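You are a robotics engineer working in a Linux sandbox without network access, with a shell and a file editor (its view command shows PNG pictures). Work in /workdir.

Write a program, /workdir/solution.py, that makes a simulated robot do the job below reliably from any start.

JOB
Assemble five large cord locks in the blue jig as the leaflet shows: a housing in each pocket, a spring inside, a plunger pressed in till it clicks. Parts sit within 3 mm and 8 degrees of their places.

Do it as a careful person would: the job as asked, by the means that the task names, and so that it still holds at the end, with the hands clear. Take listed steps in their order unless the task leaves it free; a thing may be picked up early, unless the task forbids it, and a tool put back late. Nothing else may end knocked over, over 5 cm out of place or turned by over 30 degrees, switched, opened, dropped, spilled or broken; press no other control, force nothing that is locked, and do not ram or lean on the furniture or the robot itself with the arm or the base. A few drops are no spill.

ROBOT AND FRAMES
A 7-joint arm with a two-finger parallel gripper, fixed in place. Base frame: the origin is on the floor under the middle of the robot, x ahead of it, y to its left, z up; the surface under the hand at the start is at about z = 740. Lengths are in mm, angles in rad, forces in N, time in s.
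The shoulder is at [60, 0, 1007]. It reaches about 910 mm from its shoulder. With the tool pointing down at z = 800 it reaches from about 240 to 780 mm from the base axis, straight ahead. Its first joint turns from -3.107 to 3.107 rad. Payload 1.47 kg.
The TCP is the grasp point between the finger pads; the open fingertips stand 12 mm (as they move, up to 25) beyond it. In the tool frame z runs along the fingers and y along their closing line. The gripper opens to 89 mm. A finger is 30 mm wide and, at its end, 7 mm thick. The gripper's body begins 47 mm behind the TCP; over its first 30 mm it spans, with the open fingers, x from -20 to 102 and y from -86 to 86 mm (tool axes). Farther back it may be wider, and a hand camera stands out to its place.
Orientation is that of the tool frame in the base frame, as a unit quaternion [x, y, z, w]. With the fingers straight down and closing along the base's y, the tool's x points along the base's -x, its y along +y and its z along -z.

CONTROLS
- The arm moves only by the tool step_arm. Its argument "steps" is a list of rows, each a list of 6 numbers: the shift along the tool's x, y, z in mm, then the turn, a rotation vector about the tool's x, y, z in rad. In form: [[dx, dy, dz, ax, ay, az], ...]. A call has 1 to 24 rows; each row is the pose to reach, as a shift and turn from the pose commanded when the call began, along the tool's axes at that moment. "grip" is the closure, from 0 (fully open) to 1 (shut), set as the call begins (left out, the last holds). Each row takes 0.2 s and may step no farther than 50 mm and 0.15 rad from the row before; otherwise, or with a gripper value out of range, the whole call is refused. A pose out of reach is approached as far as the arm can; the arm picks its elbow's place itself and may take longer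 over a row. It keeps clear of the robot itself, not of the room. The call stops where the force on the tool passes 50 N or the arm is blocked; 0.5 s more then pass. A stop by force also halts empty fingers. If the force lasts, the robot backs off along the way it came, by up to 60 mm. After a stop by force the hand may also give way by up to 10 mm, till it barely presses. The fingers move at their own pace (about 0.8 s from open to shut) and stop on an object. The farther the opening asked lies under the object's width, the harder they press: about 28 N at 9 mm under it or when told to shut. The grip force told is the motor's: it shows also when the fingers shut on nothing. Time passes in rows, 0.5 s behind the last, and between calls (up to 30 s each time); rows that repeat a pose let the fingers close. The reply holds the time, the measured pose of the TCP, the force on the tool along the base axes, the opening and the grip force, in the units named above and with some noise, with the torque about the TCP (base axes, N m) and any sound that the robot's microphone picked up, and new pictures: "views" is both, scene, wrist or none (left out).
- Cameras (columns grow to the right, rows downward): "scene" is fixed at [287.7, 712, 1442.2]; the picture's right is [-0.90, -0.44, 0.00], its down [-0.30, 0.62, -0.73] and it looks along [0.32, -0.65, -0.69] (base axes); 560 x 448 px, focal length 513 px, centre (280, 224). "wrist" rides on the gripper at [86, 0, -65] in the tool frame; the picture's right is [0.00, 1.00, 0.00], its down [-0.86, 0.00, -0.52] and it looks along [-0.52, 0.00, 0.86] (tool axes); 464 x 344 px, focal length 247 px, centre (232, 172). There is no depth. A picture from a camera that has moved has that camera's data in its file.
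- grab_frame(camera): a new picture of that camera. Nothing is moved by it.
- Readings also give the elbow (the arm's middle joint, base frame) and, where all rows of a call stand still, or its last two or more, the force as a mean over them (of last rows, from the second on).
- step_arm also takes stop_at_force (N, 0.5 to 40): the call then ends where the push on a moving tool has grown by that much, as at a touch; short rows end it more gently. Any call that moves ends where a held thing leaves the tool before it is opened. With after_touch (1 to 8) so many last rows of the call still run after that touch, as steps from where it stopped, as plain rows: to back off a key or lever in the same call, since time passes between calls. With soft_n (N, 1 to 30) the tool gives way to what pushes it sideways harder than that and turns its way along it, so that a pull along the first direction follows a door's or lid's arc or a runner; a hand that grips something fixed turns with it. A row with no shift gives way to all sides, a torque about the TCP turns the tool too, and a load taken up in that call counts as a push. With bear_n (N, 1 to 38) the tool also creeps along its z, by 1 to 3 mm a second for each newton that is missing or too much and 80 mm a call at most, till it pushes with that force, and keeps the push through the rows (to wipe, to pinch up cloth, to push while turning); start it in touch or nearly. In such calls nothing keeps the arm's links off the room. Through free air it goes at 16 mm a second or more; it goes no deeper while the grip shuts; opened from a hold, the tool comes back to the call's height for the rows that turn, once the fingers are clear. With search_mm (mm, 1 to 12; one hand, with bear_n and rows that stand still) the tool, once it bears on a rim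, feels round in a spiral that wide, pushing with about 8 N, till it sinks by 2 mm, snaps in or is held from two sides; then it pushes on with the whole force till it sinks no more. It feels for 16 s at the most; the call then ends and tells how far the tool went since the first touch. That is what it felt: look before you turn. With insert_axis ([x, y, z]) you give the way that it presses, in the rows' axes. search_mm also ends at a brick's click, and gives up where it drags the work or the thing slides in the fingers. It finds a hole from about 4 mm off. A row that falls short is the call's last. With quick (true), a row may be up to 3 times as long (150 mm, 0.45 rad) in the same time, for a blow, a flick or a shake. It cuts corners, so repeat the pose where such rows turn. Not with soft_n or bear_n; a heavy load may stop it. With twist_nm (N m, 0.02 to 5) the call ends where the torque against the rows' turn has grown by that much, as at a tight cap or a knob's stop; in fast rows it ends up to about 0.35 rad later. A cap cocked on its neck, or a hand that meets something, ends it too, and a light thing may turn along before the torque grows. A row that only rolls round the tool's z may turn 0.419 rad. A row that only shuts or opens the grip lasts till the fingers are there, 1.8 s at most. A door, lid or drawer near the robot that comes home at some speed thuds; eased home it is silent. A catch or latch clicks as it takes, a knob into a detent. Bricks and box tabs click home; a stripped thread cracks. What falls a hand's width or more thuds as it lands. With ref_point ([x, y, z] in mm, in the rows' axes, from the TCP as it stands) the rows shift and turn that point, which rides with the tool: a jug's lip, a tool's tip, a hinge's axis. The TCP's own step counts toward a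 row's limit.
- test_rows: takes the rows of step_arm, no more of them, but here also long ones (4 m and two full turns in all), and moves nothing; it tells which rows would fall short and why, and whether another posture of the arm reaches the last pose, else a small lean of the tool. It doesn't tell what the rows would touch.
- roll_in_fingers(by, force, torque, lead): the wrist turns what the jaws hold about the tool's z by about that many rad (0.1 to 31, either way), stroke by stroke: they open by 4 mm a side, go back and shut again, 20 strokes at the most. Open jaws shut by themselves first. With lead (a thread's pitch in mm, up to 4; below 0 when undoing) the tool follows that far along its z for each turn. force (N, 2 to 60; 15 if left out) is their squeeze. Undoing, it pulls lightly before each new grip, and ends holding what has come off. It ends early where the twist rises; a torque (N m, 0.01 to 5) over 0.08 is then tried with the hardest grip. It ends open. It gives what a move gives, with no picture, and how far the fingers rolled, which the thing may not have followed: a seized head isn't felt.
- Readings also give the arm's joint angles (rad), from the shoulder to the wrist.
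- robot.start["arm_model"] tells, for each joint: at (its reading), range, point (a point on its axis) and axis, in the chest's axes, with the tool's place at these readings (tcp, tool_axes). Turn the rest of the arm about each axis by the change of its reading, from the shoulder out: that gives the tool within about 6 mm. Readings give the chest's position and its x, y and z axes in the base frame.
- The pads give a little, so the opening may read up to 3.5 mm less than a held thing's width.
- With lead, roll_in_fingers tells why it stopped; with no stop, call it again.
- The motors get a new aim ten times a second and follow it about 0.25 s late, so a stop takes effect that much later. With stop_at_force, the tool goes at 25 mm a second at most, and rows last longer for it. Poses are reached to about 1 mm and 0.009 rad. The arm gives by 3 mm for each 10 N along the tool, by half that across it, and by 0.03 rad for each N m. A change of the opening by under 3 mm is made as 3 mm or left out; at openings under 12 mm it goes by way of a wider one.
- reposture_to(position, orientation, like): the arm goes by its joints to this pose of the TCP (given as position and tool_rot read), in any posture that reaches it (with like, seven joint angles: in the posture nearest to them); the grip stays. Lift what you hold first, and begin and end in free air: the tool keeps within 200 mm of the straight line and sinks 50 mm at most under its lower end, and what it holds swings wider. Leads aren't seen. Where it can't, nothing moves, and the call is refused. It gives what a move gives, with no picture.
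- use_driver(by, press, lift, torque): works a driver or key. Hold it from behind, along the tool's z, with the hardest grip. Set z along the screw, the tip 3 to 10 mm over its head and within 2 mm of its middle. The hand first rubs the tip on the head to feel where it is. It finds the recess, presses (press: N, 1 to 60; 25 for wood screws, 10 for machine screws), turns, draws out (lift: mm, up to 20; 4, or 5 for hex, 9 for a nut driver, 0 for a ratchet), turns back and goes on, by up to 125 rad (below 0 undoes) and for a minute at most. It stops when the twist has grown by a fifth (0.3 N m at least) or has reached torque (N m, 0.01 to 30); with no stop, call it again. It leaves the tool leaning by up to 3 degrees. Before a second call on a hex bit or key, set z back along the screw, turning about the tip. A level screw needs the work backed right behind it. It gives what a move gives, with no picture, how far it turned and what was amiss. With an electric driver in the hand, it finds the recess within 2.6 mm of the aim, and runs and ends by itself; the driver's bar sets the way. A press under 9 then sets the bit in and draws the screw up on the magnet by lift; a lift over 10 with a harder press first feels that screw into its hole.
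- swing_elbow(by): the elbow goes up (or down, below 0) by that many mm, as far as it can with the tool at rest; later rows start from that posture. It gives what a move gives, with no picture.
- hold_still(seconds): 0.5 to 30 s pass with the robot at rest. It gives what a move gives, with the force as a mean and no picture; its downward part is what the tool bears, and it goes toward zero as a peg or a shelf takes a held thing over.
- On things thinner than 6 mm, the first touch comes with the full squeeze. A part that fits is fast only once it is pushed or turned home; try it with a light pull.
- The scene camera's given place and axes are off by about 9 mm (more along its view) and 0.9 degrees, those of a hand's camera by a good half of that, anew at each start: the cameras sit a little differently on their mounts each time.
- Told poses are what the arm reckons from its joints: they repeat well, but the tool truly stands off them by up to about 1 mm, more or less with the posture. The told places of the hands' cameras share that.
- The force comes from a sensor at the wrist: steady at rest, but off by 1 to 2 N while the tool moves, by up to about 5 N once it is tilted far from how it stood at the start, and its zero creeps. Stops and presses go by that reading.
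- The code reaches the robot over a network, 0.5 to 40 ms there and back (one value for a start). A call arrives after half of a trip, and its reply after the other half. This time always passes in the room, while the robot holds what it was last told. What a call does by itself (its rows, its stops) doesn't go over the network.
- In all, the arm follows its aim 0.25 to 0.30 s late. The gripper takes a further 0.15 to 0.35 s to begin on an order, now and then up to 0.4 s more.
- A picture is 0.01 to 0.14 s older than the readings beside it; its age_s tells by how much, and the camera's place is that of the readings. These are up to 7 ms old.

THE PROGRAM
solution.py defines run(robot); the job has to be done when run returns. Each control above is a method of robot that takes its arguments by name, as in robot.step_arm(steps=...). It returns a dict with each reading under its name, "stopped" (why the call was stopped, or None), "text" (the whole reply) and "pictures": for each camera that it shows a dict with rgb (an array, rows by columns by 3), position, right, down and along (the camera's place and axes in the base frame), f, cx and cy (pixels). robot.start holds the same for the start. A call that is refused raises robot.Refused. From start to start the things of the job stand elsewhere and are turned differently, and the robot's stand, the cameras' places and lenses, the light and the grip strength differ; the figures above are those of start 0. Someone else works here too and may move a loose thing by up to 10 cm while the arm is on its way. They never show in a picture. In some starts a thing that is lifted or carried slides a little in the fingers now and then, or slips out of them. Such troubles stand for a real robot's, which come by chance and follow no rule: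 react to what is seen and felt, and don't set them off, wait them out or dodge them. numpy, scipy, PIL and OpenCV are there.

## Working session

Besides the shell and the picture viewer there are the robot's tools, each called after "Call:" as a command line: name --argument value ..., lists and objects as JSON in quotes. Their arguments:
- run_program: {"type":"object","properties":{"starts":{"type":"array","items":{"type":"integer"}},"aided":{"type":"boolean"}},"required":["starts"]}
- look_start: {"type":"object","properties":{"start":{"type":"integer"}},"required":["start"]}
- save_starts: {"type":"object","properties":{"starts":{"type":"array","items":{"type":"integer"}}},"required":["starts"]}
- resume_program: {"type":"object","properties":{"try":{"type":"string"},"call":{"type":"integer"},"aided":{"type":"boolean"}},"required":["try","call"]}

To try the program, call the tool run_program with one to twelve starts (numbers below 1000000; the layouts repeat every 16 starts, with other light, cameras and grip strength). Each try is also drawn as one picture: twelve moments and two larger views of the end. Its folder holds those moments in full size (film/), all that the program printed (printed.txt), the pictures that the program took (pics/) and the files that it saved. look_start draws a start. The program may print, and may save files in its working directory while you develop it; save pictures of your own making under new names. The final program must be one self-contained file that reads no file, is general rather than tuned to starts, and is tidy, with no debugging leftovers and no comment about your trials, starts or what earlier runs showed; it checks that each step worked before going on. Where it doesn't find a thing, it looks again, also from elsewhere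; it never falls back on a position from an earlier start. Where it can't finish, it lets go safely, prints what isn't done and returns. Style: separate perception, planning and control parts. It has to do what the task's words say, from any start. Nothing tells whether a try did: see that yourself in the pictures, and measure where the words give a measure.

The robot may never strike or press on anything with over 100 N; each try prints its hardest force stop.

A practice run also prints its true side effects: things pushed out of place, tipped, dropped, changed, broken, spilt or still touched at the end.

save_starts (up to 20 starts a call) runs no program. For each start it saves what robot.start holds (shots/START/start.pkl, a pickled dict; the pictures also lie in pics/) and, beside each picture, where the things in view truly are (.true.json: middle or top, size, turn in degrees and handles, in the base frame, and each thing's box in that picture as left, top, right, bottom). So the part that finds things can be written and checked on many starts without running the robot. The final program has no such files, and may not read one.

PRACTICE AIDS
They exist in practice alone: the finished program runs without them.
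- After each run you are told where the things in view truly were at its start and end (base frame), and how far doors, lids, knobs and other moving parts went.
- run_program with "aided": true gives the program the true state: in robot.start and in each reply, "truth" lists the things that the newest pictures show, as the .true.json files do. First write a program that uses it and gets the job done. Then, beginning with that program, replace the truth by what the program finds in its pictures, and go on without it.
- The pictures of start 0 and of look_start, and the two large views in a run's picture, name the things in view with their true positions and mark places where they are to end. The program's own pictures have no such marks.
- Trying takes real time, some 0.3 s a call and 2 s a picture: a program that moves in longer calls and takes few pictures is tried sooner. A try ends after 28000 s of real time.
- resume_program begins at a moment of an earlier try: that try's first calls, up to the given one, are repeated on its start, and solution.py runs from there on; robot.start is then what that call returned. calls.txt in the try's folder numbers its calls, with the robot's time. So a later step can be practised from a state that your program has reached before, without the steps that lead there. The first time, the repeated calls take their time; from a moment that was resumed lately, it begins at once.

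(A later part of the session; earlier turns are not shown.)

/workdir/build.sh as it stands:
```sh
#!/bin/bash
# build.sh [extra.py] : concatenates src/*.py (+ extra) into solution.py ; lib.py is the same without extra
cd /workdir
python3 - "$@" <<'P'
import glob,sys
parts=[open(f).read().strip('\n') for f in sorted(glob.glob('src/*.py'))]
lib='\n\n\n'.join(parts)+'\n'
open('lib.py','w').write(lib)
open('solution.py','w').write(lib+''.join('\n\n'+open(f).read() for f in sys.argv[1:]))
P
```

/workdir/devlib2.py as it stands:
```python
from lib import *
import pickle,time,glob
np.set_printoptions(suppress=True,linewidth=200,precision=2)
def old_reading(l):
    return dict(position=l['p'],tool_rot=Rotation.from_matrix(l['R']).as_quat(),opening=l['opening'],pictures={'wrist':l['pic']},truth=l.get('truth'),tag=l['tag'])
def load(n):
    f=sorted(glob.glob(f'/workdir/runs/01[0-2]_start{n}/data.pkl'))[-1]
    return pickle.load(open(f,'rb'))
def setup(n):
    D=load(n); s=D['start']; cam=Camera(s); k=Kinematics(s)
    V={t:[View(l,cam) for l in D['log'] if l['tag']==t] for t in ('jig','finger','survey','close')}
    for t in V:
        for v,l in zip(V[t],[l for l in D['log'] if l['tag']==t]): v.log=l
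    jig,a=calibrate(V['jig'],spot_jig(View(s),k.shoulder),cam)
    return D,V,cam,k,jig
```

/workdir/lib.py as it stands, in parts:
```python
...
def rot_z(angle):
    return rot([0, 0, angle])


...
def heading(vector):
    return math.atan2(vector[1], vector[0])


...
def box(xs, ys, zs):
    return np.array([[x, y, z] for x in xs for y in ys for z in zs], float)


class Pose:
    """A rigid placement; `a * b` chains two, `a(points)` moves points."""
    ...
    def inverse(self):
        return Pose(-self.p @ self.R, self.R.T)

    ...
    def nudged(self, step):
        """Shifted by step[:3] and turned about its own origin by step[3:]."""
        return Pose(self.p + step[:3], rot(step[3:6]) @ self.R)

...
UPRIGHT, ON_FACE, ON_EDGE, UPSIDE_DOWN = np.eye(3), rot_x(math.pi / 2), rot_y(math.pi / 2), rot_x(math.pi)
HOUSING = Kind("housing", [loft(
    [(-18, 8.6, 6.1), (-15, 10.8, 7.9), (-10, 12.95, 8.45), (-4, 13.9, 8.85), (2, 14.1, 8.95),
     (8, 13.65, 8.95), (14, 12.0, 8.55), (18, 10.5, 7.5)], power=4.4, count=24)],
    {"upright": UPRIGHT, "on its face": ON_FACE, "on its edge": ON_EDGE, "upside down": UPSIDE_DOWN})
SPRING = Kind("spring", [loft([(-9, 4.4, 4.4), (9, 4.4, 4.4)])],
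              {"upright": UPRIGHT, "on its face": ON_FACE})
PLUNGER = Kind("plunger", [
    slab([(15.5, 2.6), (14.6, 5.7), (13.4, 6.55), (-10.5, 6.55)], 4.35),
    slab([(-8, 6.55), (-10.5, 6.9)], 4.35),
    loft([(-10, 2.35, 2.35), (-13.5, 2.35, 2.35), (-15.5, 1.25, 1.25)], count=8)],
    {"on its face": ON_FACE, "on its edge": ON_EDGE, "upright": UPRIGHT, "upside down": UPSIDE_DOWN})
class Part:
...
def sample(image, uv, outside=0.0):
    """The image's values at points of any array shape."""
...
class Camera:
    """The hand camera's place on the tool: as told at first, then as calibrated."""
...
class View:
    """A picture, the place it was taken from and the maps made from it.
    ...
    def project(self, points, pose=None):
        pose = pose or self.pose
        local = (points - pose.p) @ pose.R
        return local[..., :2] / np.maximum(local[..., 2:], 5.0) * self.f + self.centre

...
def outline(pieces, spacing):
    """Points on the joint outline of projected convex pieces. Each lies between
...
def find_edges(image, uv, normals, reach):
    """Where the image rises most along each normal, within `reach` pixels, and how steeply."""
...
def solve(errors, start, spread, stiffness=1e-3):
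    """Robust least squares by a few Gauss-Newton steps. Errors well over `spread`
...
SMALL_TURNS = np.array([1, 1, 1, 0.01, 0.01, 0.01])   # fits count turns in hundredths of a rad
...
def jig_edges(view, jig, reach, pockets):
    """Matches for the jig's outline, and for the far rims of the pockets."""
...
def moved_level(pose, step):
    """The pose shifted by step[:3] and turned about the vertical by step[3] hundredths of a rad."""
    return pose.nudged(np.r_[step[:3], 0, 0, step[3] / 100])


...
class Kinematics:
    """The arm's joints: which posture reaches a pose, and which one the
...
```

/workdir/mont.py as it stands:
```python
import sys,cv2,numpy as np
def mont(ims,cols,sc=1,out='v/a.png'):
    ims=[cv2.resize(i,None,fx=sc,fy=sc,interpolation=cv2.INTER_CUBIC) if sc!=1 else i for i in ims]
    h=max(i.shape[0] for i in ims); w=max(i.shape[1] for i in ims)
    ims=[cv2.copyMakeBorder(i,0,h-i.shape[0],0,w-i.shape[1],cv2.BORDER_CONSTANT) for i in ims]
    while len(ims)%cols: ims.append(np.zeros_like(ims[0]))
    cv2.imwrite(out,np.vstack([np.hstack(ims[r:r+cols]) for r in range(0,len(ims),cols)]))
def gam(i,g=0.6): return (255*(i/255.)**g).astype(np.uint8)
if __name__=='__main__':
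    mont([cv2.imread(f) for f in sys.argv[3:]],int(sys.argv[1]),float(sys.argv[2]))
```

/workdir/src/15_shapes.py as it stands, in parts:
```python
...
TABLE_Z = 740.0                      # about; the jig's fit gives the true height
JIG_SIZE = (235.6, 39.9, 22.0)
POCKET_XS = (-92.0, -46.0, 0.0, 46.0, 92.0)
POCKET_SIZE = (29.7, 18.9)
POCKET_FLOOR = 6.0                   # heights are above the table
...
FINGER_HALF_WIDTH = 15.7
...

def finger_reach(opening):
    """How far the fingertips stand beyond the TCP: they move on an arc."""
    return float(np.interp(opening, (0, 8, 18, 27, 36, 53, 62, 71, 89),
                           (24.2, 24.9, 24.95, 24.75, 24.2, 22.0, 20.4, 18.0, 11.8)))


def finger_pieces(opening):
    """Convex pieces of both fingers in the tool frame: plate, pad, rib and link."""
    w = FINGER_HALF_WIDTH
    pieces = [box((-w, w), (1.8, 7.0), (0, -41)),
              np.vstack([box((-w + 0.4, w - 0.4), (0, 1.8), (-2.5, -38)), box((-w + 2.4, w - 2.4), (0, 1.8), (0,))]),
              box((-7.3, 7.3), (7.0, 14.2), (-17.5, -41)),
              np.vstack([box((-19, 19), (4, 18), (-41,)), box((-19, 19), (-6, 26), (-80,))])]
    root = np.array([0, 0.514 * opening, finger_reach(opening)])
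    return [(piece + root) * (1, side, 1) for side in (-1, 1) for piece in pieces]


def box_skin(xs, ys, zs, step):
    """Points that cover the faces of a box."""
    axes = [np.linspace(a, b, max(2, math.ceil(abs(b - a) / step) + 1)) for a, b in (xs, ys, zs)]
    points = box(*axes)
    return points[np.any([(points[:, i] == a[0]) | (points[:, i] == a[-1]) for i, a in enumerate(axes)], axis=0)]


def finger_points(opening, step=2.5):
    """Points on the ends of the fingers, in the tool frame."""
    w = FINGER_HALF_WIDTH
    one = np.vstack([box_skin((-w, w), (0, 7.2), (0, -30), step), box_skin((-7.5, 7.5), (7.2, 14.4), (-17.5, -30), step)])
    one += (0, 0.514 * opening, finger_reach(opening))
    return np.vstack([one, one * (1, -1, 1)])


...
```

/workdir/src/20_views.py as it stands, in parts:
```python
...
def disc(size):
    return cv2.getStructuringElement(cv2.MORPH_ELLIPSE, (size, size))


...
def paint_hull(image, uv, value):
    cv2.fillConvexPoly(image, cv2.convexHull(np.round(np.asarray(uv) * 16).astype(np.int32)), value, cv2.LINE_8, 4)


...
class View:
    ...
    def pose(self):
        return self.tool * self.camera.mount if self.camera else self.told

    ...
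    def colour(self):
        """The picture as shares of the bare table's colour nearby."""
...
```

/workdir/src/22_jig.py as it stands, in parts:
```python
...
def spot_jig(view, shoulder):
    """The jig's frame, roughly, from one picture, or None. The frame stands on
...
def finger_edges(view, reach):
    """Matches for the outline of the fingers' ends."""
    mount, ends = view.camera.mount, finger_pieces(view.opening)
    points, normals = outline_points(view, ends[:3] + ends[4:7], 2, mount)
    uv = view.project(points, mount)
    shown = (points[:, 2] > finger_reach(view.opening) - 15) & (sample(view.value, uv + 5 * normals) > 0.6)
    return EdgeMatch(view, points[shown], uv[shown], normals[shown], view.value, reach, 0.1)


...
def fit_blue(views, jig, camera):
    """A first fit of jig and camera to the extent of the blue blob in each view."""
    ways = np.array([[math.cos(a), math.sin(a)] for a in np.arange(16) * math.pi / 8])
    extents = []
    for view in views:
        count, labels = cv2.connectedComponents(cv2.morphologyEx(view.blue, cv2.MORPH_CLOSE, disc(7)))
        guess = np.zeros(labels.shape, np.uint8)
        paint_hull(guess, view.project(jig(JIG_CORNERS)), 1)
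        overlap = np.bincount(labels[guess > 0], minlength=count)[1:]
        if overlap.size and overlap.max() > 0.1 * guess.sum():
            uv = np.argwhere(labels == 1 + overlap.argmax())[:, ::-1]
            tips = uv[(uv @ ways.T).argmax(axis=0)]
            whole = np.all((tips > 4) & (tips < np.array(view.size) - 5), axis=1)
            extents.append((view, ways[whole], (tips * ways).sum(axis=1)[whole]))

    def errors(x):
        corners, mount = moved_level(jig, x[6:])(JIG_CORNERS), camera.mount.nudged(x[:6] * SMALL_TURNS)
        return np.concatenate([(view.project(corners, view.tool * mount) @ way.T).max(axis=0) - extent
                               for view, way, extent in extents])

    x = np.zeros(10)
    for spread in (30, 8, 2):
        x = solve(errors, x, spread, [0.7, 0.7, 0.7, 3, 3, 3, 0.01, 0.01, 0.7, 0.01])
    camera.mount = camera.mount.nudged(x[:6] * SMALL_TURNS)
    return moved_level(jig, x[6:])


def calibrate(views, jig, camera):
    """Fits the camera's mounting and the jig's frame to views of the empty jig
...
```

View /workdir/v/a.png

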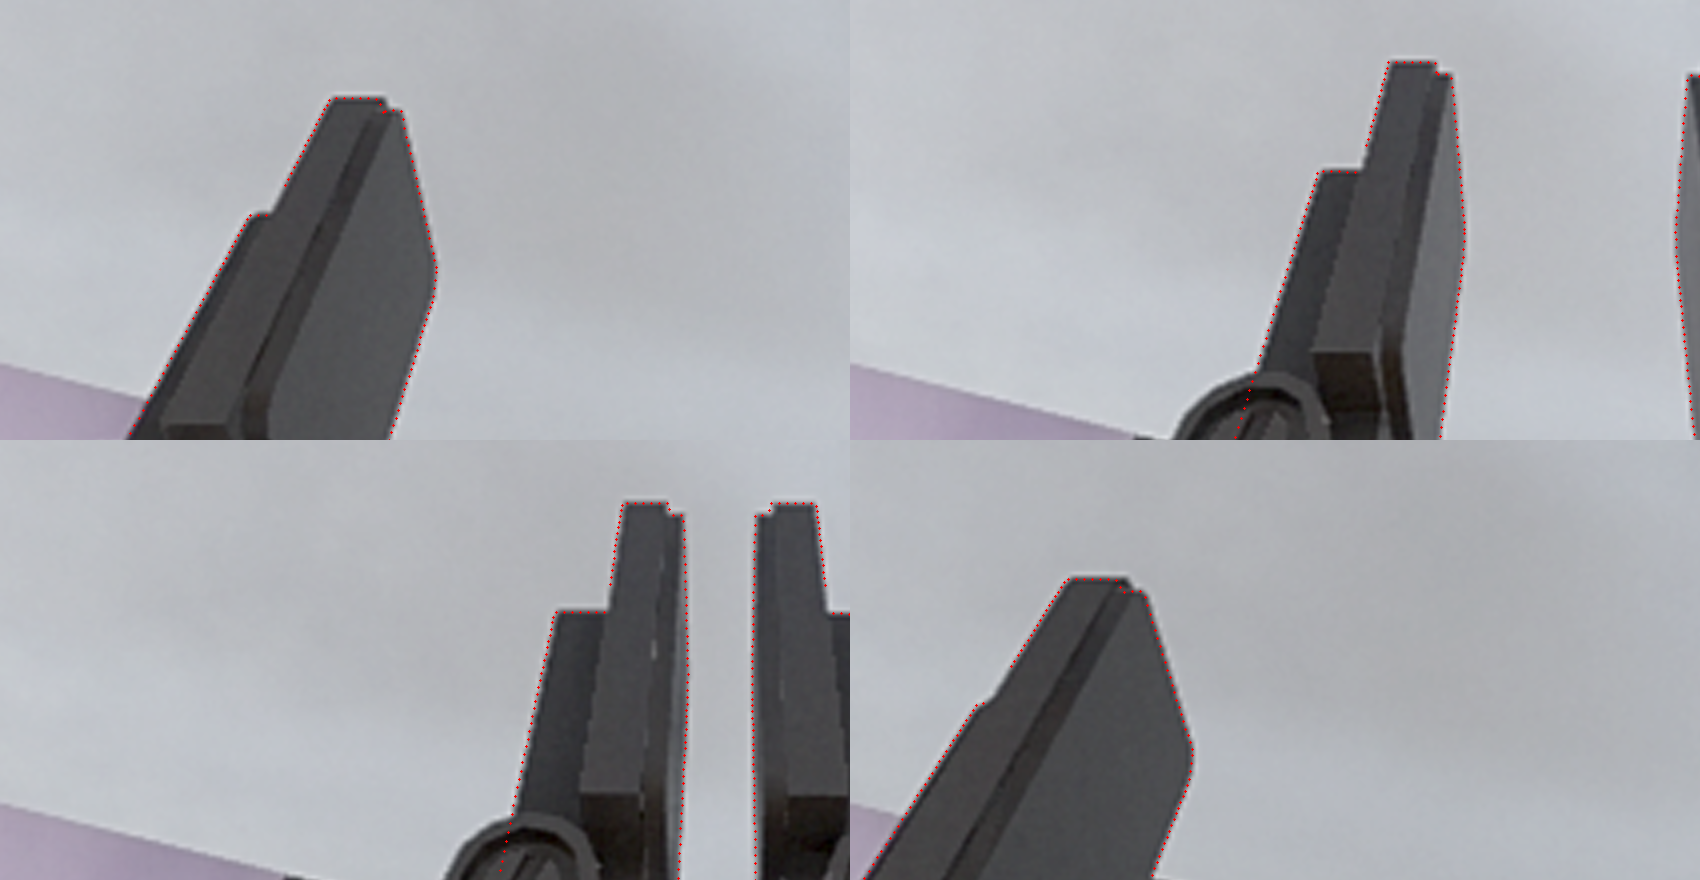

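```bash
cd /workdir && cat > t_global.py <<'E'
from devlib2 import *
import lib
cal=pickle.load(open('calj.pkl','rb'))
OPS=[9,18,27,36,50,70,89]
S=[]
for n in range(16):
    D=load(n); cam=Camera(D['start']); cam.mount=cal[n][1]
    F=[View(l,cam) for l in D['log'] if l['tag']=='finger']; J=[View(l,cam) for l in D['log'] if l['tag']=='jig']
    for v in F: v.k=int(np.argmin(abs(np.array(OPS)-v.opening)))
    S.append(dict(cam=cam,F=F,J=J,jig=cal[n][0]))
def pieces(x,v):
    w,yp,yo,inset,rw,ry,rz,pz=x[:8]; z=x[8+v.k]; y=v.opening/2+x[15+v.k]
    P=[box((-w,w),(yp,yo),(0,-41)),np.vstack([box((-w+inset,w-inset),(0,yp),(-2.5-pz,-38)),box((-w+2+inset,w-2-inset),(0,yp),(-pz,))]),box((-rw,rw),(yo,ry),(-rz,-41))]
    return [(p+(0,y,z))*(1,s,1) for s in (-1,1) for p in P]
g=np.r_[15.69,1.51,6.85,0.74,7.6,13.86,9.05,-1.15,22.66,22.9,22.7,22.17,20.53,16.36,9.99,0.12,0.12,0.24,0.15,0.19,0.21,0.33, 0,0,0,0,0,0,0,0]
def warp(P,d,pocket):
    P=P.copy()
    if not pocket:
        P[:,0]*=1+d[0]/235.6; P[:,1]*=1+d[1]/39.9; P[:,2]+=d[2]*P[:,2]/22+d[7]*(1-P[:,2]/22)
    else:
        c=np.round(P[:,0]/46)*46; P[:,0]=c*(1+d[3]/46)+(P[:,0]-c)*(1+d[4]/29.7); P[:,1]*=1+d[5]/18.9; P[:,2]+=d[6]
    return P
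for it in range(5):
    H=np.diag(np.r_[np.ones(22)*0.3,np.ones(8)*0.3]); b=np.zeros(len(g)); back=[]; meds=[]
    for s in S:
        cam=s['cam']; M=[]
        for v in s['F']:
            P=pieces(g,v); U=[v.project(p,cam.mount) for p in P]; i,j,w,nn=outline(U,3); X=np.vstack(P); pts=X[i]*(1-w)+X[j]*w
            uv=v.project(pts,cam.mount); q,st=find_edges(v.value,uv,nn,2)
            ok=(st>0.1)&(pts[:,2]>g[8+v.k]-30)&(sample(v.value,uv+5*nn)>0.6)
            M.append((i[ok],j[ok],w[ok],nn[ok],q[ok]))
        JM=[(k,m) for v in s['J'] for k,m in enumerate(jig_edges(v,s['jig'],2,True))]
        def errors(x):
            mount=cam.mount.nudged(x[:6]*SMALL_TURNS); fr=moved_level(s['jig'],x[6:10]); gg=g+x[10:]; o=[]
            for v,(i,j,w,nn,q) in zip(s['F'],M):
                X=np.vstack(pieces(gg,v)); o.append(((v.project(X[i]*(1-w)+X[j]*w,mount)-q)*nn).sum(1))
            for k,m in JM: o.append(((m.view.project(fr(warp(m.points,gg[22:],k)),m.view.tool*mount)-m.found)*m.normals).sum(1))
            return np.concatenate(o)
        x=np.zeros(10+len(g)); e=errors(x); Jc=np.array([(errors(x+1e-4*d)-e)/1e-4 for d in np.eye(len(x))]).T; W=1/(1+(e/0.5)**2)
        A=Jc.T*W@Jc; r=Jc.T@(W*e); meds.append(np.median(abs(e)))
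        A[8,8]+=3; r[8]+=3*(s['jig'].p[2]-740)
        Ai=np.linalg.inv(A[:10,:10]); H+=A[10:,10:]-A[10:,:10]@Ai@A[:10,10:]; b+=r[10:]-A[10:,:10]@Ai@r[:10]; back.append((Ai,A[:10,10:],r[:10]))
    dg=-np.linalg.solve(H,b); g+=dg
    for s,(Ai,B,r) in zip(S,back):
        x=-Ai@(r+B@dg); s['cam'].mount=s['cam'].mount.nudged(x[:6]*SMALL_TURNS); s['jig']=moved_level(s['jig'],x[6:10])
    print(np.mean(meds).round(3),g[:8],g[8:15],g[15:22],'jig',g[22:])
for n,s in enumerate(S): print(n,s['jig'].p,s['cam'].mount.p)
E
python3 t_global.py
```

```text
0.237 [15.68  1.5   6.84  0.75  7.63 13.83  9.06 -1.17] [22.64 22.87 22.67 22.13 20.49 16.33  9.96] [0.12 0.12 0.24 0.15 0.19 0.21 0.32] jig [-0.01 -0.13  0.62 -0.01  0.1  -0.09  0.69  0.63]
0.168 [15.7   1.49  6.83  0.77  7.65 13.82  9.07 -1.2 ] [22.63 22.85 22.67 22.11 20.47 16.32  9.95] [0.11 0.12 0.24 0.15 0.18 0.21 0.31] jig [-0.01 -0.17  0.64 -0.01  0.12 -0.11  0.72  0.64]
0.163 [15.71  1.49  6.82  0.78  7.66 13.81  9.07 -1.21] [22.63 22.84 22.66 22.09 20.47 16.31  9.94] [0.11 0.12 0.24 0.15 0.18 0.21 0.31] jig [-0.02 -0.19  0.65 -0.01  0.12 -0.12  0.73  0.64]
0.162 [15.71  1.49  6.82  0.78  7.66 13.81  9.07 -1.21] [22.63 22.85 22.66 22.1  20.47 16.32  9.94] [0.11 0.12 0.24 0.15 0.18 0.21 0.31] jig [-0.03 -0.19  0.65 -0.01  0.12 -0.13  0.73  0.63]
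0.162 [15.71  1.49  6.82  0.78  7.66 13.81  9.07 -1.21] [22.64 22.85 22.66 22.1  20.48 16.32  9.95] [0.11 0.12 0.24 0.15 0.19 0.21 0.31] jig [-0.03 -0.2   0.65 -0.01  0.12 -0.13  0.73  0.63]
0 [639.91 180.04 740.07] [ 87.34   1.37 -65.71]
1 [640.33 228.45 740.44] [ 79.26   0.94 -63.74]
2 [589.87 179.47 740.34] [ 85.81  -4.12 -67.14]
3 [639.86  80.   740.05] [ 78.68   5.57 -55.67]
4 [639.9  230.33 739.98] [ 84.13   1.02 -66.68]
5 [639.46 129.64 740.05] [ 90.36   0.13 -61.56]
6 [590.    79.8  740.31] [ 84.27   2.33 -57.19]
7 [590.12 130.72 739.78] [ 92.37   5.46 -74.3 ]
8 [638.99 180.26 738.8 ] [ 90.78  -4.65 -72.28]
9 [ 579.55 -396.21  739.97] [ 88.15   1.12 -66.11]
10 [ 438.84 -466.17  739.56] [ 88.68   0.14 -60.09]
11 [690.07  80.2  739.74] [ 84.38   2.7  -61.06]
12 [639.93 -19.81 740.15] [ 88.16   5.78 -78.26]
13 [589.93  79.57 740.41] [ 89.3   -2.3  -64.66]
14 [ 590.23 -170.04  740.31] [ 88.58  -1.53 -61.83]
15 [690.01  79.35 740.05] [ 82.02  -5.57 -64.41]
```

```bash
cd /workdir && python3 - <<'E'
p='src/15_shapes.py'; s=open(p).read()
a=s.index('def finger_reach'); b=s.index('def box_skin')
s=s[:a]+'''def finger_reach(opening):
    """How far the fingertips stand beyond the TCP: they move on an arc."""
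    return float(np.interp(opening, (0, 8, 18, 27, 36, 50, 60, 70, 80, 88.8),
                           (23.3, 23.85, 24.06, 23.87, 23.3, 21.7, 19.9, 17.53, 14.5, 11.16)))


def finger_pieces(opening):
    """Convex pieces of both fingers in the tool frame: plate, pad, rib and link."""
    w = FINGER_HALF_WIDTH
    pieces = [box((-w, w), (1.5, 6.8), (-1.2, -42)),
              np.vstack([box((0.8 - w, w - 0.8), (0, 1.5), (-2.5, -39)), box((2.8 - w, w - 2.8), (0, 1.5), (0,))]),
              box((-7.7, 7.7), (6.8, 13.8), (-10.3, -42)),
              np.vstack([box((-19, 19), (4, 18), (-41,)), box((-19, 19), (-6, 26), (-80,))])]
    root = np.array([0, 0.1 + 0.502 * opening, finger_reach(opening)])
    return [(piece + root) * (1, side, 1) for side in (-1, 1) for piece in pieces]


'''+s[b:]
s=s.replace('''    one = np.vstack([box_skin((-w, w), (0, 7.2), (0, -30), step), box_skin((-7.5, 7.5), (7.2, 14.4), (-17.5, -30), step)])
    one += (0, 0.514 * opening, finger_reach(opening))''','''    one = np.vstack([box_skin((-w, w), (0, 7), (0, -30), step), box_skin((-8, 8), (7, 14), (-10, -30), step)])
    one += (0, 0.502 * opening, finger_reach(opening))''')
s=s.replace('(235.6, 39.9, 22.0)','(235.6, 39.7, 22.0)').replace('(29.7, 18.9)','(29.8, 18.8)')
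open(p,'w').write(s)
p='src/22_jig.py'; s=open(p).read()
s=s.replace("finger_reach(view.opening) - 15)","finger_reach(view.opening) - 25)")
s=s.replace("[0.7, 0.7, 0.7, 3, 3, 3, 0.01, 0.01, 0.7, 0.01]","[0.4, 0.4, 0.4, 3, 3, 3, 0.01, 0.01, 0.7, 0.01]")
open(p,'w').write(s)
E
./build.sh
cat > t_jig.py <<'E'
from devlib2 import *
for n in range(16):
    D=load(n); s=D['start']; L=D['log']
    cam=Camera(s); k=Kinematics(s); m0=cam.mount
    V=[View(l,cam) for l in L if l['tag']=='jig']
    j0=spot_jig(View(s),k.shoulder)
    j,a=calibrate(V,j0,cam); m=cam.mount; cam.mount=m0
    j2,a2=calibrate([V[i] for i in (0,2,4,-3,-1)],j0,cam)
    print(n,j.p,round(a,2),'mount',m.p,'5 views:',j2.p-j.p,cam.mount.p-m.p)
E
python3 t_jig.py
```

```text
0 [639.88 180.06 740.62] 0.97 mount [ 87.18   1.35 -65.48] 5 views: [-0.02  0.01  0.07] [0.02 0.01 0.02]
1 [640.29 228.46 741.1 ] 0.95 mount [ 79.18   0.96 -63.61] 5 views: [ 0.08 -0.04  0.03] [-0.04  0.15 -0.06]
2 [589.86 179.47 740.9 ] 0.96 mount [ 85.71  -4.08 -66.93] 5 views: [ 0.04 -0.08 -0.09] [-0.03 -0.02 -0.04]
3 [639.78  80.07 740.56] 0.95 mount [ 78.46   5.55 -55.42] 5 views: [-0.13  0.12  0.08] [0.09 0.02 0.11]
4 [639.88 230.32 740.67] 0.95 mount [ 84.11   1.05 -66.66] 5 views: [0.05 0.04 0.04] [-0.01 -0.11 -0.04]
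5 [639.44 129.65 740.64] 0.96 mount [ 90.31   0.14 -61.41] 5 views: [-0.07  0.09 -0.06] [ 0.   -0.14  0.03]
6 [589.99  79.81 740.83] 0.96 mount [ 84.04   2.35 -56.95] 5 views: [-0.06 -0.03 -0.06] [ 0.07 -0.22  0.08]
7 [590.06 130.73 740.29] 0.9 mount [ 91.99   5.45 -74.06] 5 views: [0.03 0.05 0.07] [-0.   -0.02 -0.01]
8 [638.96 180.28 739.36] 0.93 mount [ 90.59  -4.62 -72.01] 5 views: [-0.02 -0.01 -0.3 ] [-0.17 -0.22 -0.16]
9 [ 579.56 -396.2   740.62] 0.96 mount [ 88.14   1.13 -66.05] 5 views: [-0.08  0.02 -0.17] [0.01 0.11 0.02]
10 [ 438.86 -466.16  740.16] 0.96 mount [ 88.55   0.18 -59.96] 5 views: [ 0.04 -0.05 -0.02] [-0.01  0.21 -0.05]
11 [690.05  80.2  740.34] 0.97 mount [ 84.37   2.69 -60.93] 5 views: [-0.13 -0.06  0.15] [ 0.14 -0.09  0.17]
12 [639.91 -19.82 740.83] 0.91 mount [ 88.08   5.75 -78.24] 5 views: [ 0.07  0.14 -0.01] [-0.06 -0.17 -0.08]
13 [589.91  79.55 740.93] 0.95 mount [ 89.18  -2.29 -64.36] 5 views: [0.03 0.13 0.05] [-0.04  0.02 -0.07]
14 [ 590.2  -170.02  740.9 ] 0.95 mount [ 88.45  -1.52 -61.68] 5 views: [-0.04 -0.01  0.1 ] [-0.03 -0.23 -0.08]
15 [689.99  79.35 740.67] 0.93 mount [ 81.88  -5.67 -64.24] 5 views: [-0.09 -0.11 -0.05] [ 0.03 -0.02  0.05]
```

```bash
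cd /workdir && cat > t1.py <<'E'
from devlib2 import *
from mont import *
ims=[]
for n in range(16):
    D=load(n); L=[l for l in D['log'] if l['tag']=='survey']
    ims.append(L[10 if n%2 else 9]['pictures']['wrist']['rgb'][:260,:,::-1])
mont(ims,4)
E
python3 t1.py
```

```text
(no output)
```

View /workdir/v/a.png

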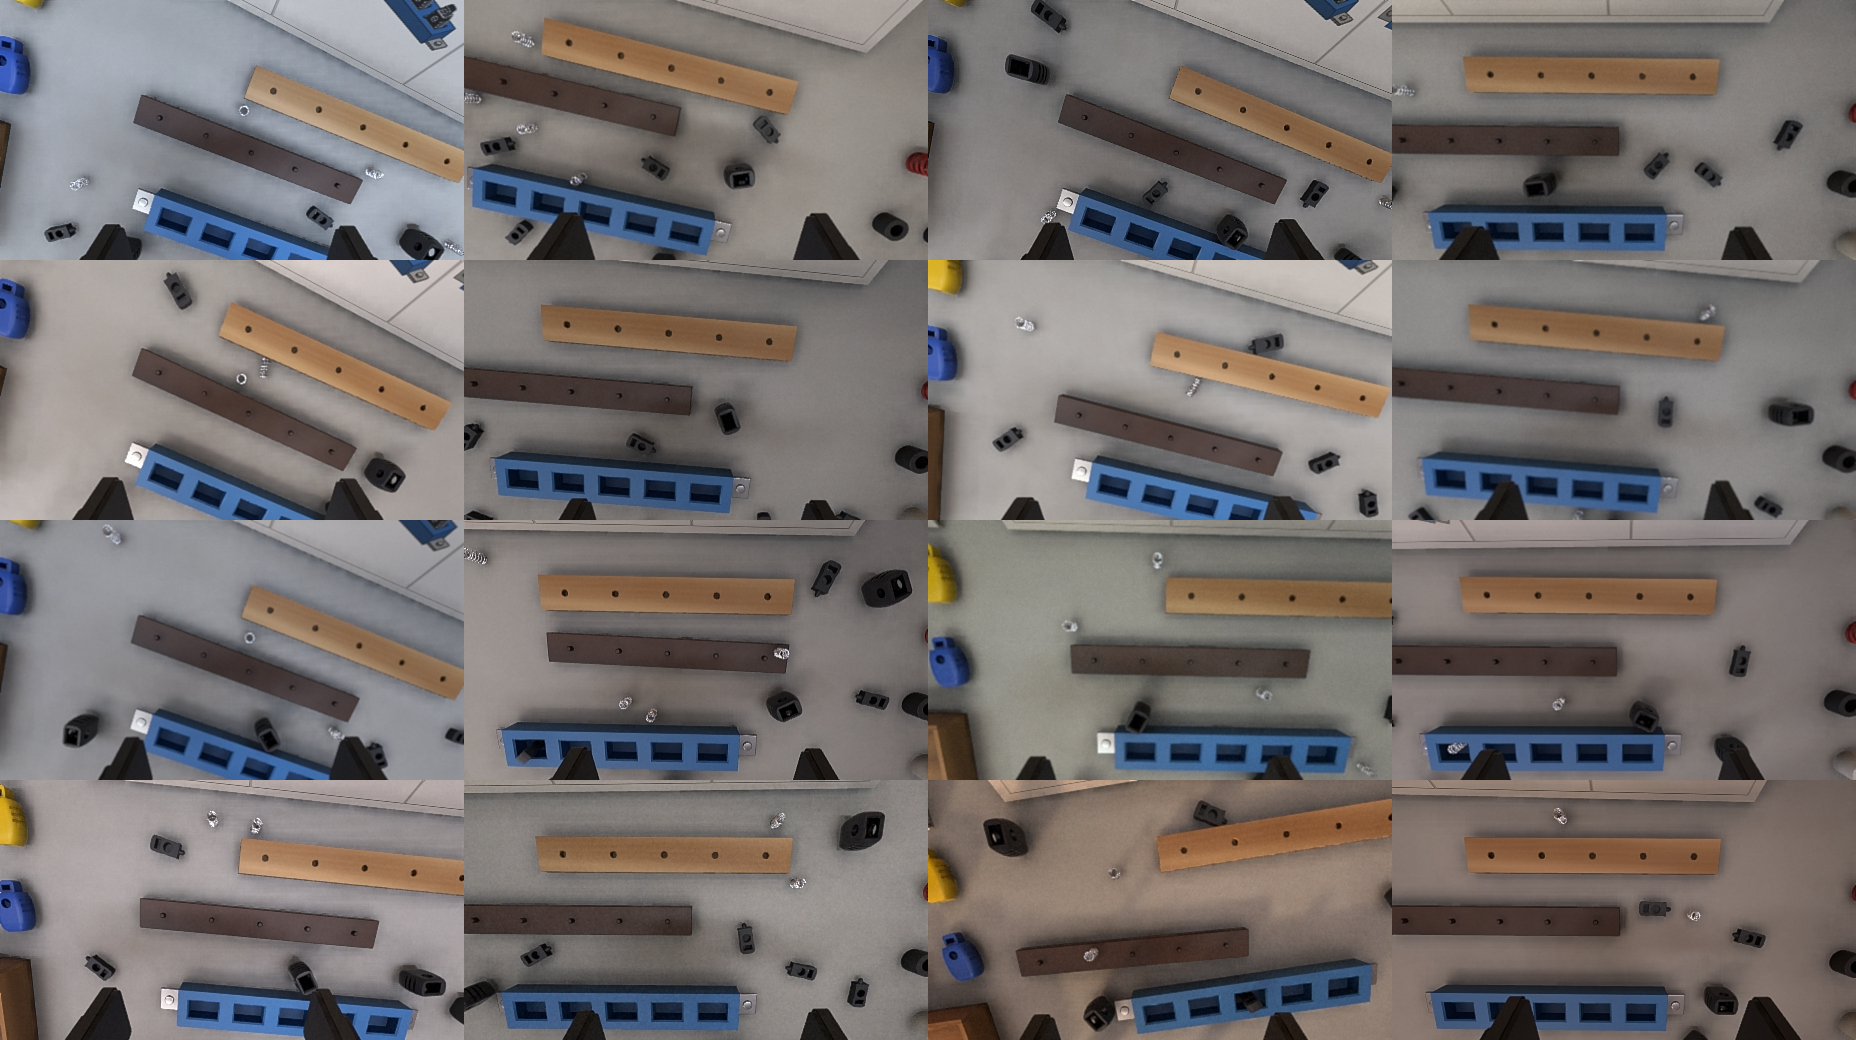

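```bash
cd /workdir && cat >> devlib2.py <<'E'
KINDS={'large housing':HOUSING,'large spring':SPRING,'large plunger':PLUNGER}
def true_part(t,dz=0.6):
    k=KINDS[t['name']]; y=math.radians(t['yaw']); tilt=t.get('tilt',0)
    if tilt>60: R=rot_z(y)@ON_FACE
    else: R=rot_z(y)
    return Part(k,Pose(np.array(t['centre'])+(0,0,dz),R))
def cached(n):
    import os
    D=load(n); s=D['start']; cam=Camera(s); k=Kinematics(s)
    V={t:[] for t in ('jig','finger','survey','close')}
    for l in D['log']:
        v=View(l,cam); v.log=l; V[l['tag']].append(v)
    f=f'/workdir/v/cal{n}.pkl'
    if not os.path.exists(f):
        jig,a=calibrate(V['jig'],spot_jig(View(s),k.shoulder),cam); pickle.dump((jig.p,jig.R,cam.mount.p,cam.mount.R),open(f,'wb'))
    a=pickle.load(open(f,'rb')); cam.mount=Pose(*a[2:])
    for v in V['jig']: v.__dict__.pop('unmasked',None)
    return D,V,cam,k,Pose(*a[:2])
def others(D):
    o={}
    for l in [D['start']]+D['log']:
        for t in l.get('truth') or []:
            if not t['name'].startswith('large '): o[(t['name'],tuple(t['centre']))]=t
    return list(o.values())
E
cat > t2.py <<'E'
from devlib2 import *
for n in range(16):
    D,V,cam,k,jig=cached(n); O=others(D)
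    if n==0:
        for t in O: print(t['name'],jig.inverse()(t['centre']).round(),t['size'],t['yaw'])
    st={}
    for v in V['survey']+V['close'][::3]:
        for t in v.log['truth']:
            m=np.zeros(v.rgb.shape[:2],np.uint8)
            if t['name'] in('large housing','large plunger'):
                p=true_part(t); paint_hull(m,v.project(p.pose(p.kind.pieces[0])),1); key=t['name'][6:9]
                ring=cv2.dilate(m,disc(13))-cv2.dilate(m,disc(7)); st.setdefault('ring',[]).append(v.colour[(ring>0)&(v.unmasked>0)])
            elif t['name'] in('spring peg bar','plunger holder'):
                P=Pose(t['centre'][:2]+[752.6],rot_z(math.radians(t['yaw'])))(box((-t['size'][0]/2,t['size'][0]/2),(-t['size'][1]/2,t['size'][1]/2),(0,))); paint_hull(m,v.project(P),1); key=t['name'][:6]
            else: continue
            m=cv2.erode(m,disc(5)); st.setdefault(key,[]).append(v.colour[(m>0)&(v.unmasked>0)])
    o=''
    for key in('hou','plu','ring','spring','plunge'):
        c=np.vstack(st[key]); val=c.max(1); red=(c[:,0]-c[:,2])/(val+0.1)
        o+=f' {key} v{np.percentile(val,(5,50,95))} r{np.percentile(red,(5,50,95))}' if key in('plu','spring') else f' {key} v{np.percentile(val,(10,90))} r{np.percentile(red,(50,))}'
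    print(n,o.replace('0.','.').replace('  ',' '))
    if n in(0,9,14): print([ (t['name'],jig.inverse()(t['centre']).round()) for t in O if 'bar' in t['name'] or 'holder' in t['name'] or 'leaf' in t['name']])
E
python3 t2.py
```

```text
press nest [360. -80.  12.] [26.0, 26.0, 26.0] -90.0
press nest [300. -90.  12.] [26.0, 26.0, 26.0] -90.0
spring peg bar [-45.  90.   8.] [230.0, 28.0, 18.0] -90.0
plunger holder [ 45. 150.   5.] [230.0, 30.0, 12.0] -90.0
blue sample lock [-279.   85.    8.] [29.0, 47.0, 18.0] -83.0
sample case [-375.  -40.   18.] [196.0, 141.0, 38.0] -90.0
press nest [325. -20.  12.] [26.0, 26.0, 26.0] -90.0
yellow sample lock [-279.  163.    8.] [29.0, 47.0, 18.0] -87.0
stop collar [300.  50.   9.] [24.0, 23.0, 20.0] -90.0
return spring [305. 120.  21.] [22.0, 22.0, 45.0] -90.0
lock leaflet [  1. 295. 132.] [420.0, 193.0, 265.0] -94.0
orange sample lock [-341.   85.    8.] [29.0, 47.0, 18.0] -95.0
0  hou v[.04 .4 ] r[-.05] plu v[.06 .39 .56] r[-.16 -.08 -.03] ring v[.7 1.03] r[-.01] spring v[.47 .55 .64] r[.11 .17 .26] plunge v[1.03 1.27] r[.38]
[('spring peg bar', array([-45.,  90.,   8.])), ('plunger holder', array([ 45., 150.,   5.])), ('lock leaflet', array([  1., 295., 132.]))]
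1  hou v[.04 .46] r[-.05] plu v[.05 .38 .56] r[-.11 -.07 .02] ring v[.69 1.03] r[-.] spring v[.42 .53 .6 ] r[.13 .22 .3 ] plunge v[1.13 1.32] r[.39]
2  hou v[.03 .41] r[-.04] plu v[.04 .39 .59] r[-.12 -.07 .01] ring v[.57 1.05] r[-.01] spring v[.47 .55 .63] r[.12 .19 .31] plunge v[1.08 1.32] r[.41]
3  hou v[.04 .46] r[-.03] plu v[.06 .38 .5 ] r[-.12 -.07 .02] ring v[.66 1.03] r[-.01] spring v[.47 .57 .65] r[.11 .19 .3 ] plunge v[1.06 1.28] r[.4]
4  hou v[.03 .46] r[-.04] plu v[.07 .38 .54] r[-.1 -.07 -.01] ring v[.63 1.02] r[-.] spring v[.45 .52 .58] r[.12 .2 .3 ] plunge v[1.06 1.26] r[.38]
5  hou v[.04 .45] r[-.04] plu v[.06 .4 .55] r[-.11 -.07 . ] ring v[.66 1.03] r[-.01] spring v[.47 .53 .6 ] r[.13 .2 .3 ] plunge v[1.05 1.26] r[.41]
6  hou v[.05 .44] r[-.03] plu v[.08 .41 .53] r[-.09 -.07 -. ] ring v[.65 1.03] r[-.01] spring v[.5 .58 .68] r[.12 .22 .28] plunge v[.97 1.2 ] r[.38]
7  hou v[.07 .44] r[-.03] plu v[.1 .39 .53] r[-.12 -.08 -.02] ring v[.65 1.03] r[-.01] spring v[.47 .52 .58] r[.11 .23 .32] plunge v[.91 1.26] r[.39]
8  hou v[.06 .44] r[-.04] plu v[.09 .41 .61] r[-.12 -.08 -.02] ring v[.61 1.02] r[-.01] spring v[.45 .56 .69] r[.09 .16 .26] plunge v[1.03 1.26] r[.39]
9  hou v[.03 .44] r[-.03] plu v[.05 .38 .55] r[-.23 -.07 .02] ring v[.64 1.06] r[-.01] spring v[.42 .52 .66] r[.11 .18 .29] plunge v[1.04 1.4 ] r[.4]
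[('spring peg bar', array([45., 97.,  8.])), ('plunger holder', array([ 45., 150.,   5.]))]
10  hou v[.06 .4 ] r[-.04] plu v[.07 .38 .54] r[-.11 -.07 .02] ring v[.65 1.03] r[-.01] spring v[.47 .54 .63] r[.11 .21 .33] plunge v[1.05 1.27] r[.41]
11  hou v[.04 .45] r[-.03] plu v[.06 .39 .53] r[-.11 -.07 .01] ring v[.59 1.02] r[-.] spring v[.46 .52 .58] r[.14 .22 .3 ] plunge v[1.07 1.31] r[.41]
12  hou v[.03 .45] r[-.02] plu v[.06 .44 .59] r[-.09 -.06 .02] ring v[.59 1.03] r[-.01] spring v[.48 .58 .67] r[.12 .19 .3 ] plunge v[1.06 1.25] r[.39]
13  hou v[.03 .41] r[-.03] plu v[.05 .41 .57] r[-.11 -.06 .03] ring v[.69 1.03] r[-.01] spring v[.47 .55 .65] r[.12 .21 .3 ] plunge v[1.05 1.29] r[.4]
14  hou v[.04 .42] r[.] plu v[.05 .35 .52] r[-.26 -.07 .1 ] ring v[.59 1.09] r[-.01] spring v[.44 .54 .65] r[.11 .22 .33] plunge v[.99 1.17] r[.41]
[('spring peg bar', array([-109.,   63.,    8.])), ('plunger holder', array([ 45., 150.,   5.]))]
15  hou v[.03 .42] r[.] plu v[.05 .36 .56] r[-.1 -.05 .11] ring v[.67 1.03] r[-.01] spring v[.47 .52 .57] r[.12 .26 .33] plunge v[1.05 1.35] r[.4]
```

```bash
cd /workdir && cat >> devlib2.py <<'E'
def crop(im,uv,h=20,sc=4):
    im=cv2.copyMakeBorder(im,h,h,h,h,cv2.BORDER_CONSTANT); x,y=np.round(uv).astype(int)
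    x=np.clip(x,0,im.shape[1]-2*h); y=np.clip(y,0,im.shape[0]-2*h)
    return cv2.resize(im[y:y+2*h,x:x+2*h],None,fx=sc,fy=sc,interpolation=cv2.INTER_CUBIC)
def u8(a,s=255): 
    a=np.clip(a*s,0,255).astype(np.uint8); return a[:,:,::-1].copy() if a.ndim==3 else cv2.cvtColor(a,cv2.COLOR_GRAY2BGR)
E
cat > t2.py <<'E'
from devlib2 import *
from mont import *
ims=[]
for n in (0,4,7,8,9,10,11,14):
    D,V,cam,k,jig=cached(n)
    sp=[t for t in D['things'] if 'spring' in t['name']]
    sp.sort(key=lambda t:-abs(t['centre'][2]-749))
    for t in sp[:3]:
        c=np.array(t['centre'])
        for v in [v for v in V['close'] if v.log['thing']==t['centre']]: ims.append(crop(u8(v.colour,130),v.project(c),22,3))
        sv=sorted(V['survey'],key=lambda v:np.linalg.norm(v.project(c)-(232,140)))
        for v in (sv[0],sv[2]): ims.append(crop(u8(v.colour,130),v.project(c),22,3))
mont(ims,12)
E
python3 t2.py
```

```text
(no output)
```

View /workdir/v/a.png

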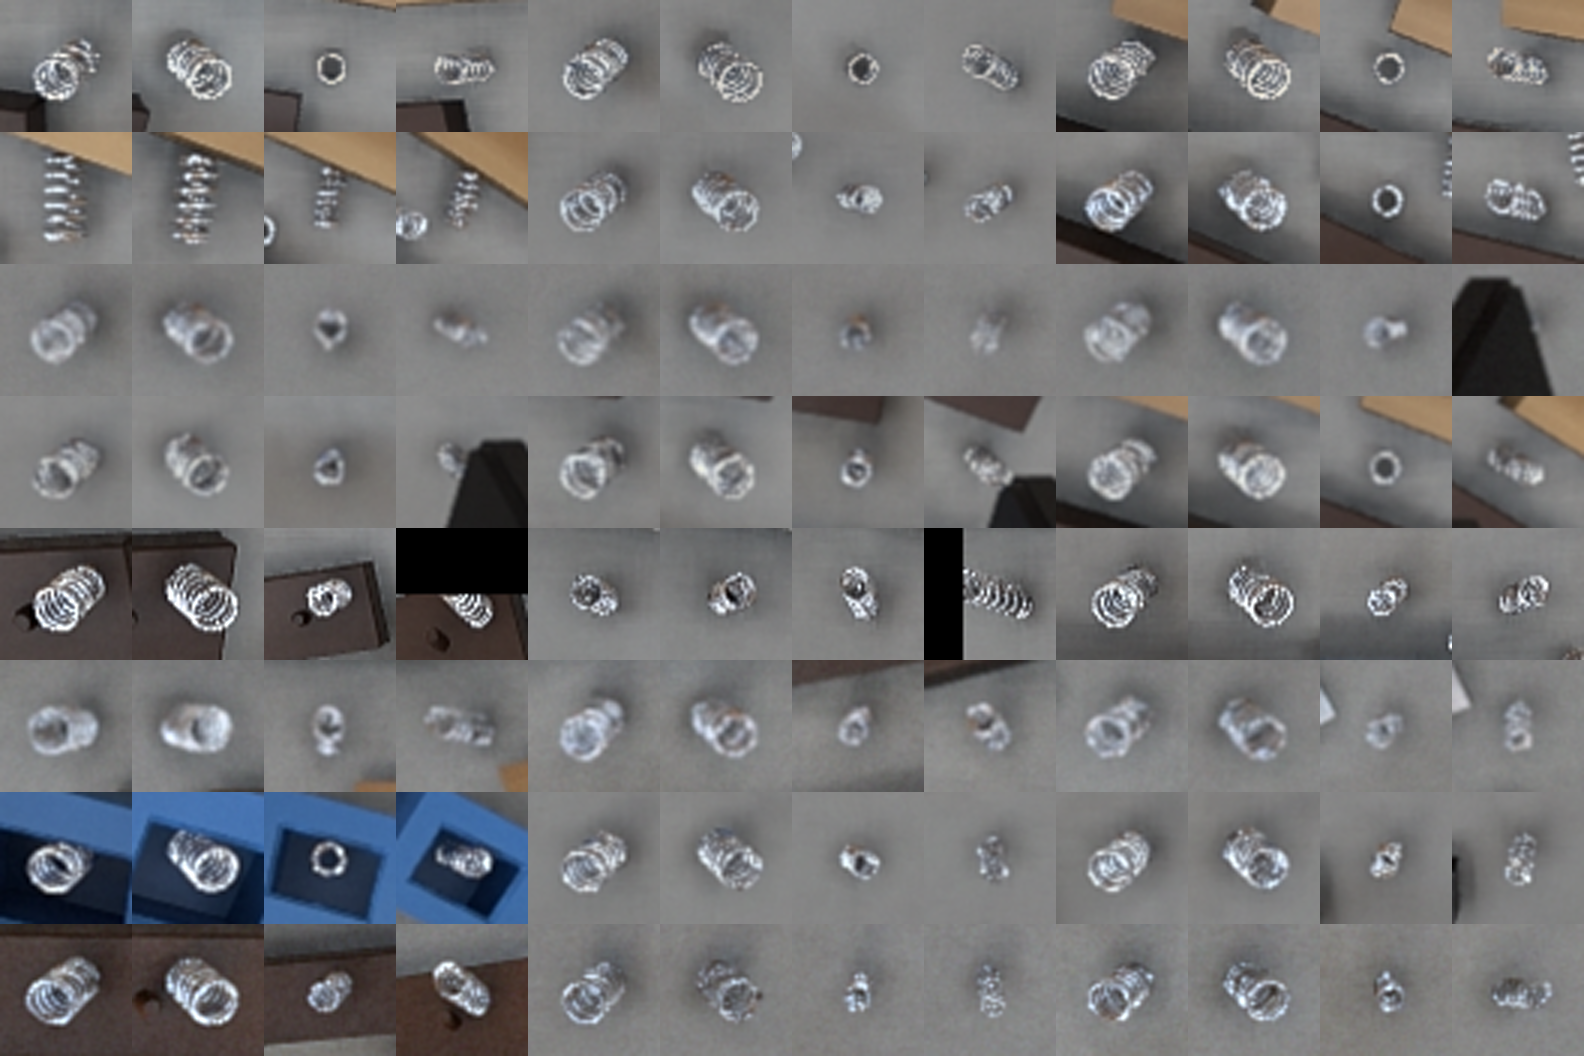

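```bash
cd /workdir && cat > t2.py <<'E'
from devlib2 import *
for n in range(16):
    D,V,cam,k,jig=cached(n); O=others(D); inv=jig.inverse()
    moved=[]
    for i,l in enumerate(D['log']):
        for t in l['truth']:
            if t['name'].startswith('large ') and not any(np.linalg.norm(np.subtract(o['centre'],t['centre']))<3 for o in D['things']): moved.append((i,l['tag'],t['name'],t['centre'],t['yaw'],l['position']))
    print(n,[(t['name'][:8],*inv(t['centre'])[:2].round().astype(int).tolist(),round(t['yaw']-math.degrees(heading(jig.R[:,0])))) for t in O if any(w in t['name'] for w in('bar','holder','leaf','case'))],moved[:1])
    if moved:
        i=moved[0][0]; print([ (l['position'],l.get('thing')) for l in D['log'][i-3:i+1]])
print({t['name'] for n in range(16) for t in others(load(n))})
E
python3 t2.py
```

```text
0 [('spring p', -45, 90, 0), ('plunger ', 45, 150, 0), ('sample c', -375, -40, 0), ('lock lea', 1, 295, -4)] []
1 [('spring p', -57, 104, 0), ('plunger ', 43, 150, 0), ('sample c', -376, -41, 0)] []
2 [('spring p', -46, 90, 0), ('plunger ', 44, 150, 0), ('sample c', -376, -40, 0), ('lock lea', -30, 300, 2)] []
3 [('spring p', -45, 90, 0), ('sample c', -375, -41, 0), ('plunger ', 45, 150, 0)] []
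4 [('spring p', -45, 90, 0), ('sample c', -375, -40, 0), ('plunger ', 14, 162, 2)] []
5 [('spring p', -45, 91, 0), ('sample c', -375, -39, 0), ('plunger ', 45, 151, 0)] []
6 [('sample c', -375, -41, 0), ('spring p', -49, 60, -1), ('plunger ', 30, 140, 1)] []
7 [('spring p', -44, 90, 0), ('plunger ', 46, 150, 0), ('sample c', -374, -39, 0)] []
8 [('spring p', -45, 91, 0), ('plunger ', 45, 151, 0), ('sample c', -375, -39, 0)] []
9 [('spring p', 45, 97, -2), ('plunger ', 45, 150, 0), ('sample c', -375, -41, 0)] []
10 [('spring p', -45, 90, 0), ('plunger ', 45, 150, 0), ('sample c', -374, -40, 0)] []
11 [('spring p', -45, 90, 0), ('sample c', -375, -39, 0), ('plunger ', 46, 150, 0)] []
12 [('sample c', -375, -39, 0), ('spring p', -45, 90, 0), ('plunger ', 45, 150, 0)] [(57, 'close', 'large plunger', [594.0, 206.0, 745.0], -32.0, [649.0, 127.3, 817.7])]
[([778.3, 134.8, 840.3], [818.0, 77.0, 749.0]), ([762.5, 62.4, 817.5], [791.0, 116.0, 745.0]), ([745.4, 171.2, 817.6], [791.0, 116.0, 745.0]), ([649.0, 127.3, 817.7], [670.0, 184.0, 745.0])]
13 [('spring p', -46, 90, 0), ('sample c', -375, -41, 0), ('plunger ', 44, 150, 0)] []
14 [('sample c', -375, -41, 0), ('spring p', -109, 63, -3), ('plunger ', 45, 150, 0)] []
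15 [('spring p', -46, 90, 0), ('sample c', -376, -40, 0), ('plunger ', 44, 150, 0)] []
{'orange sample lock', 'return spring', 'plunger holder', 'sample case', 'yellow sample lock', 'blue sample lock', 'stop collar', 'lock leaflet', 'spring peg bar', 'press nest'}
```

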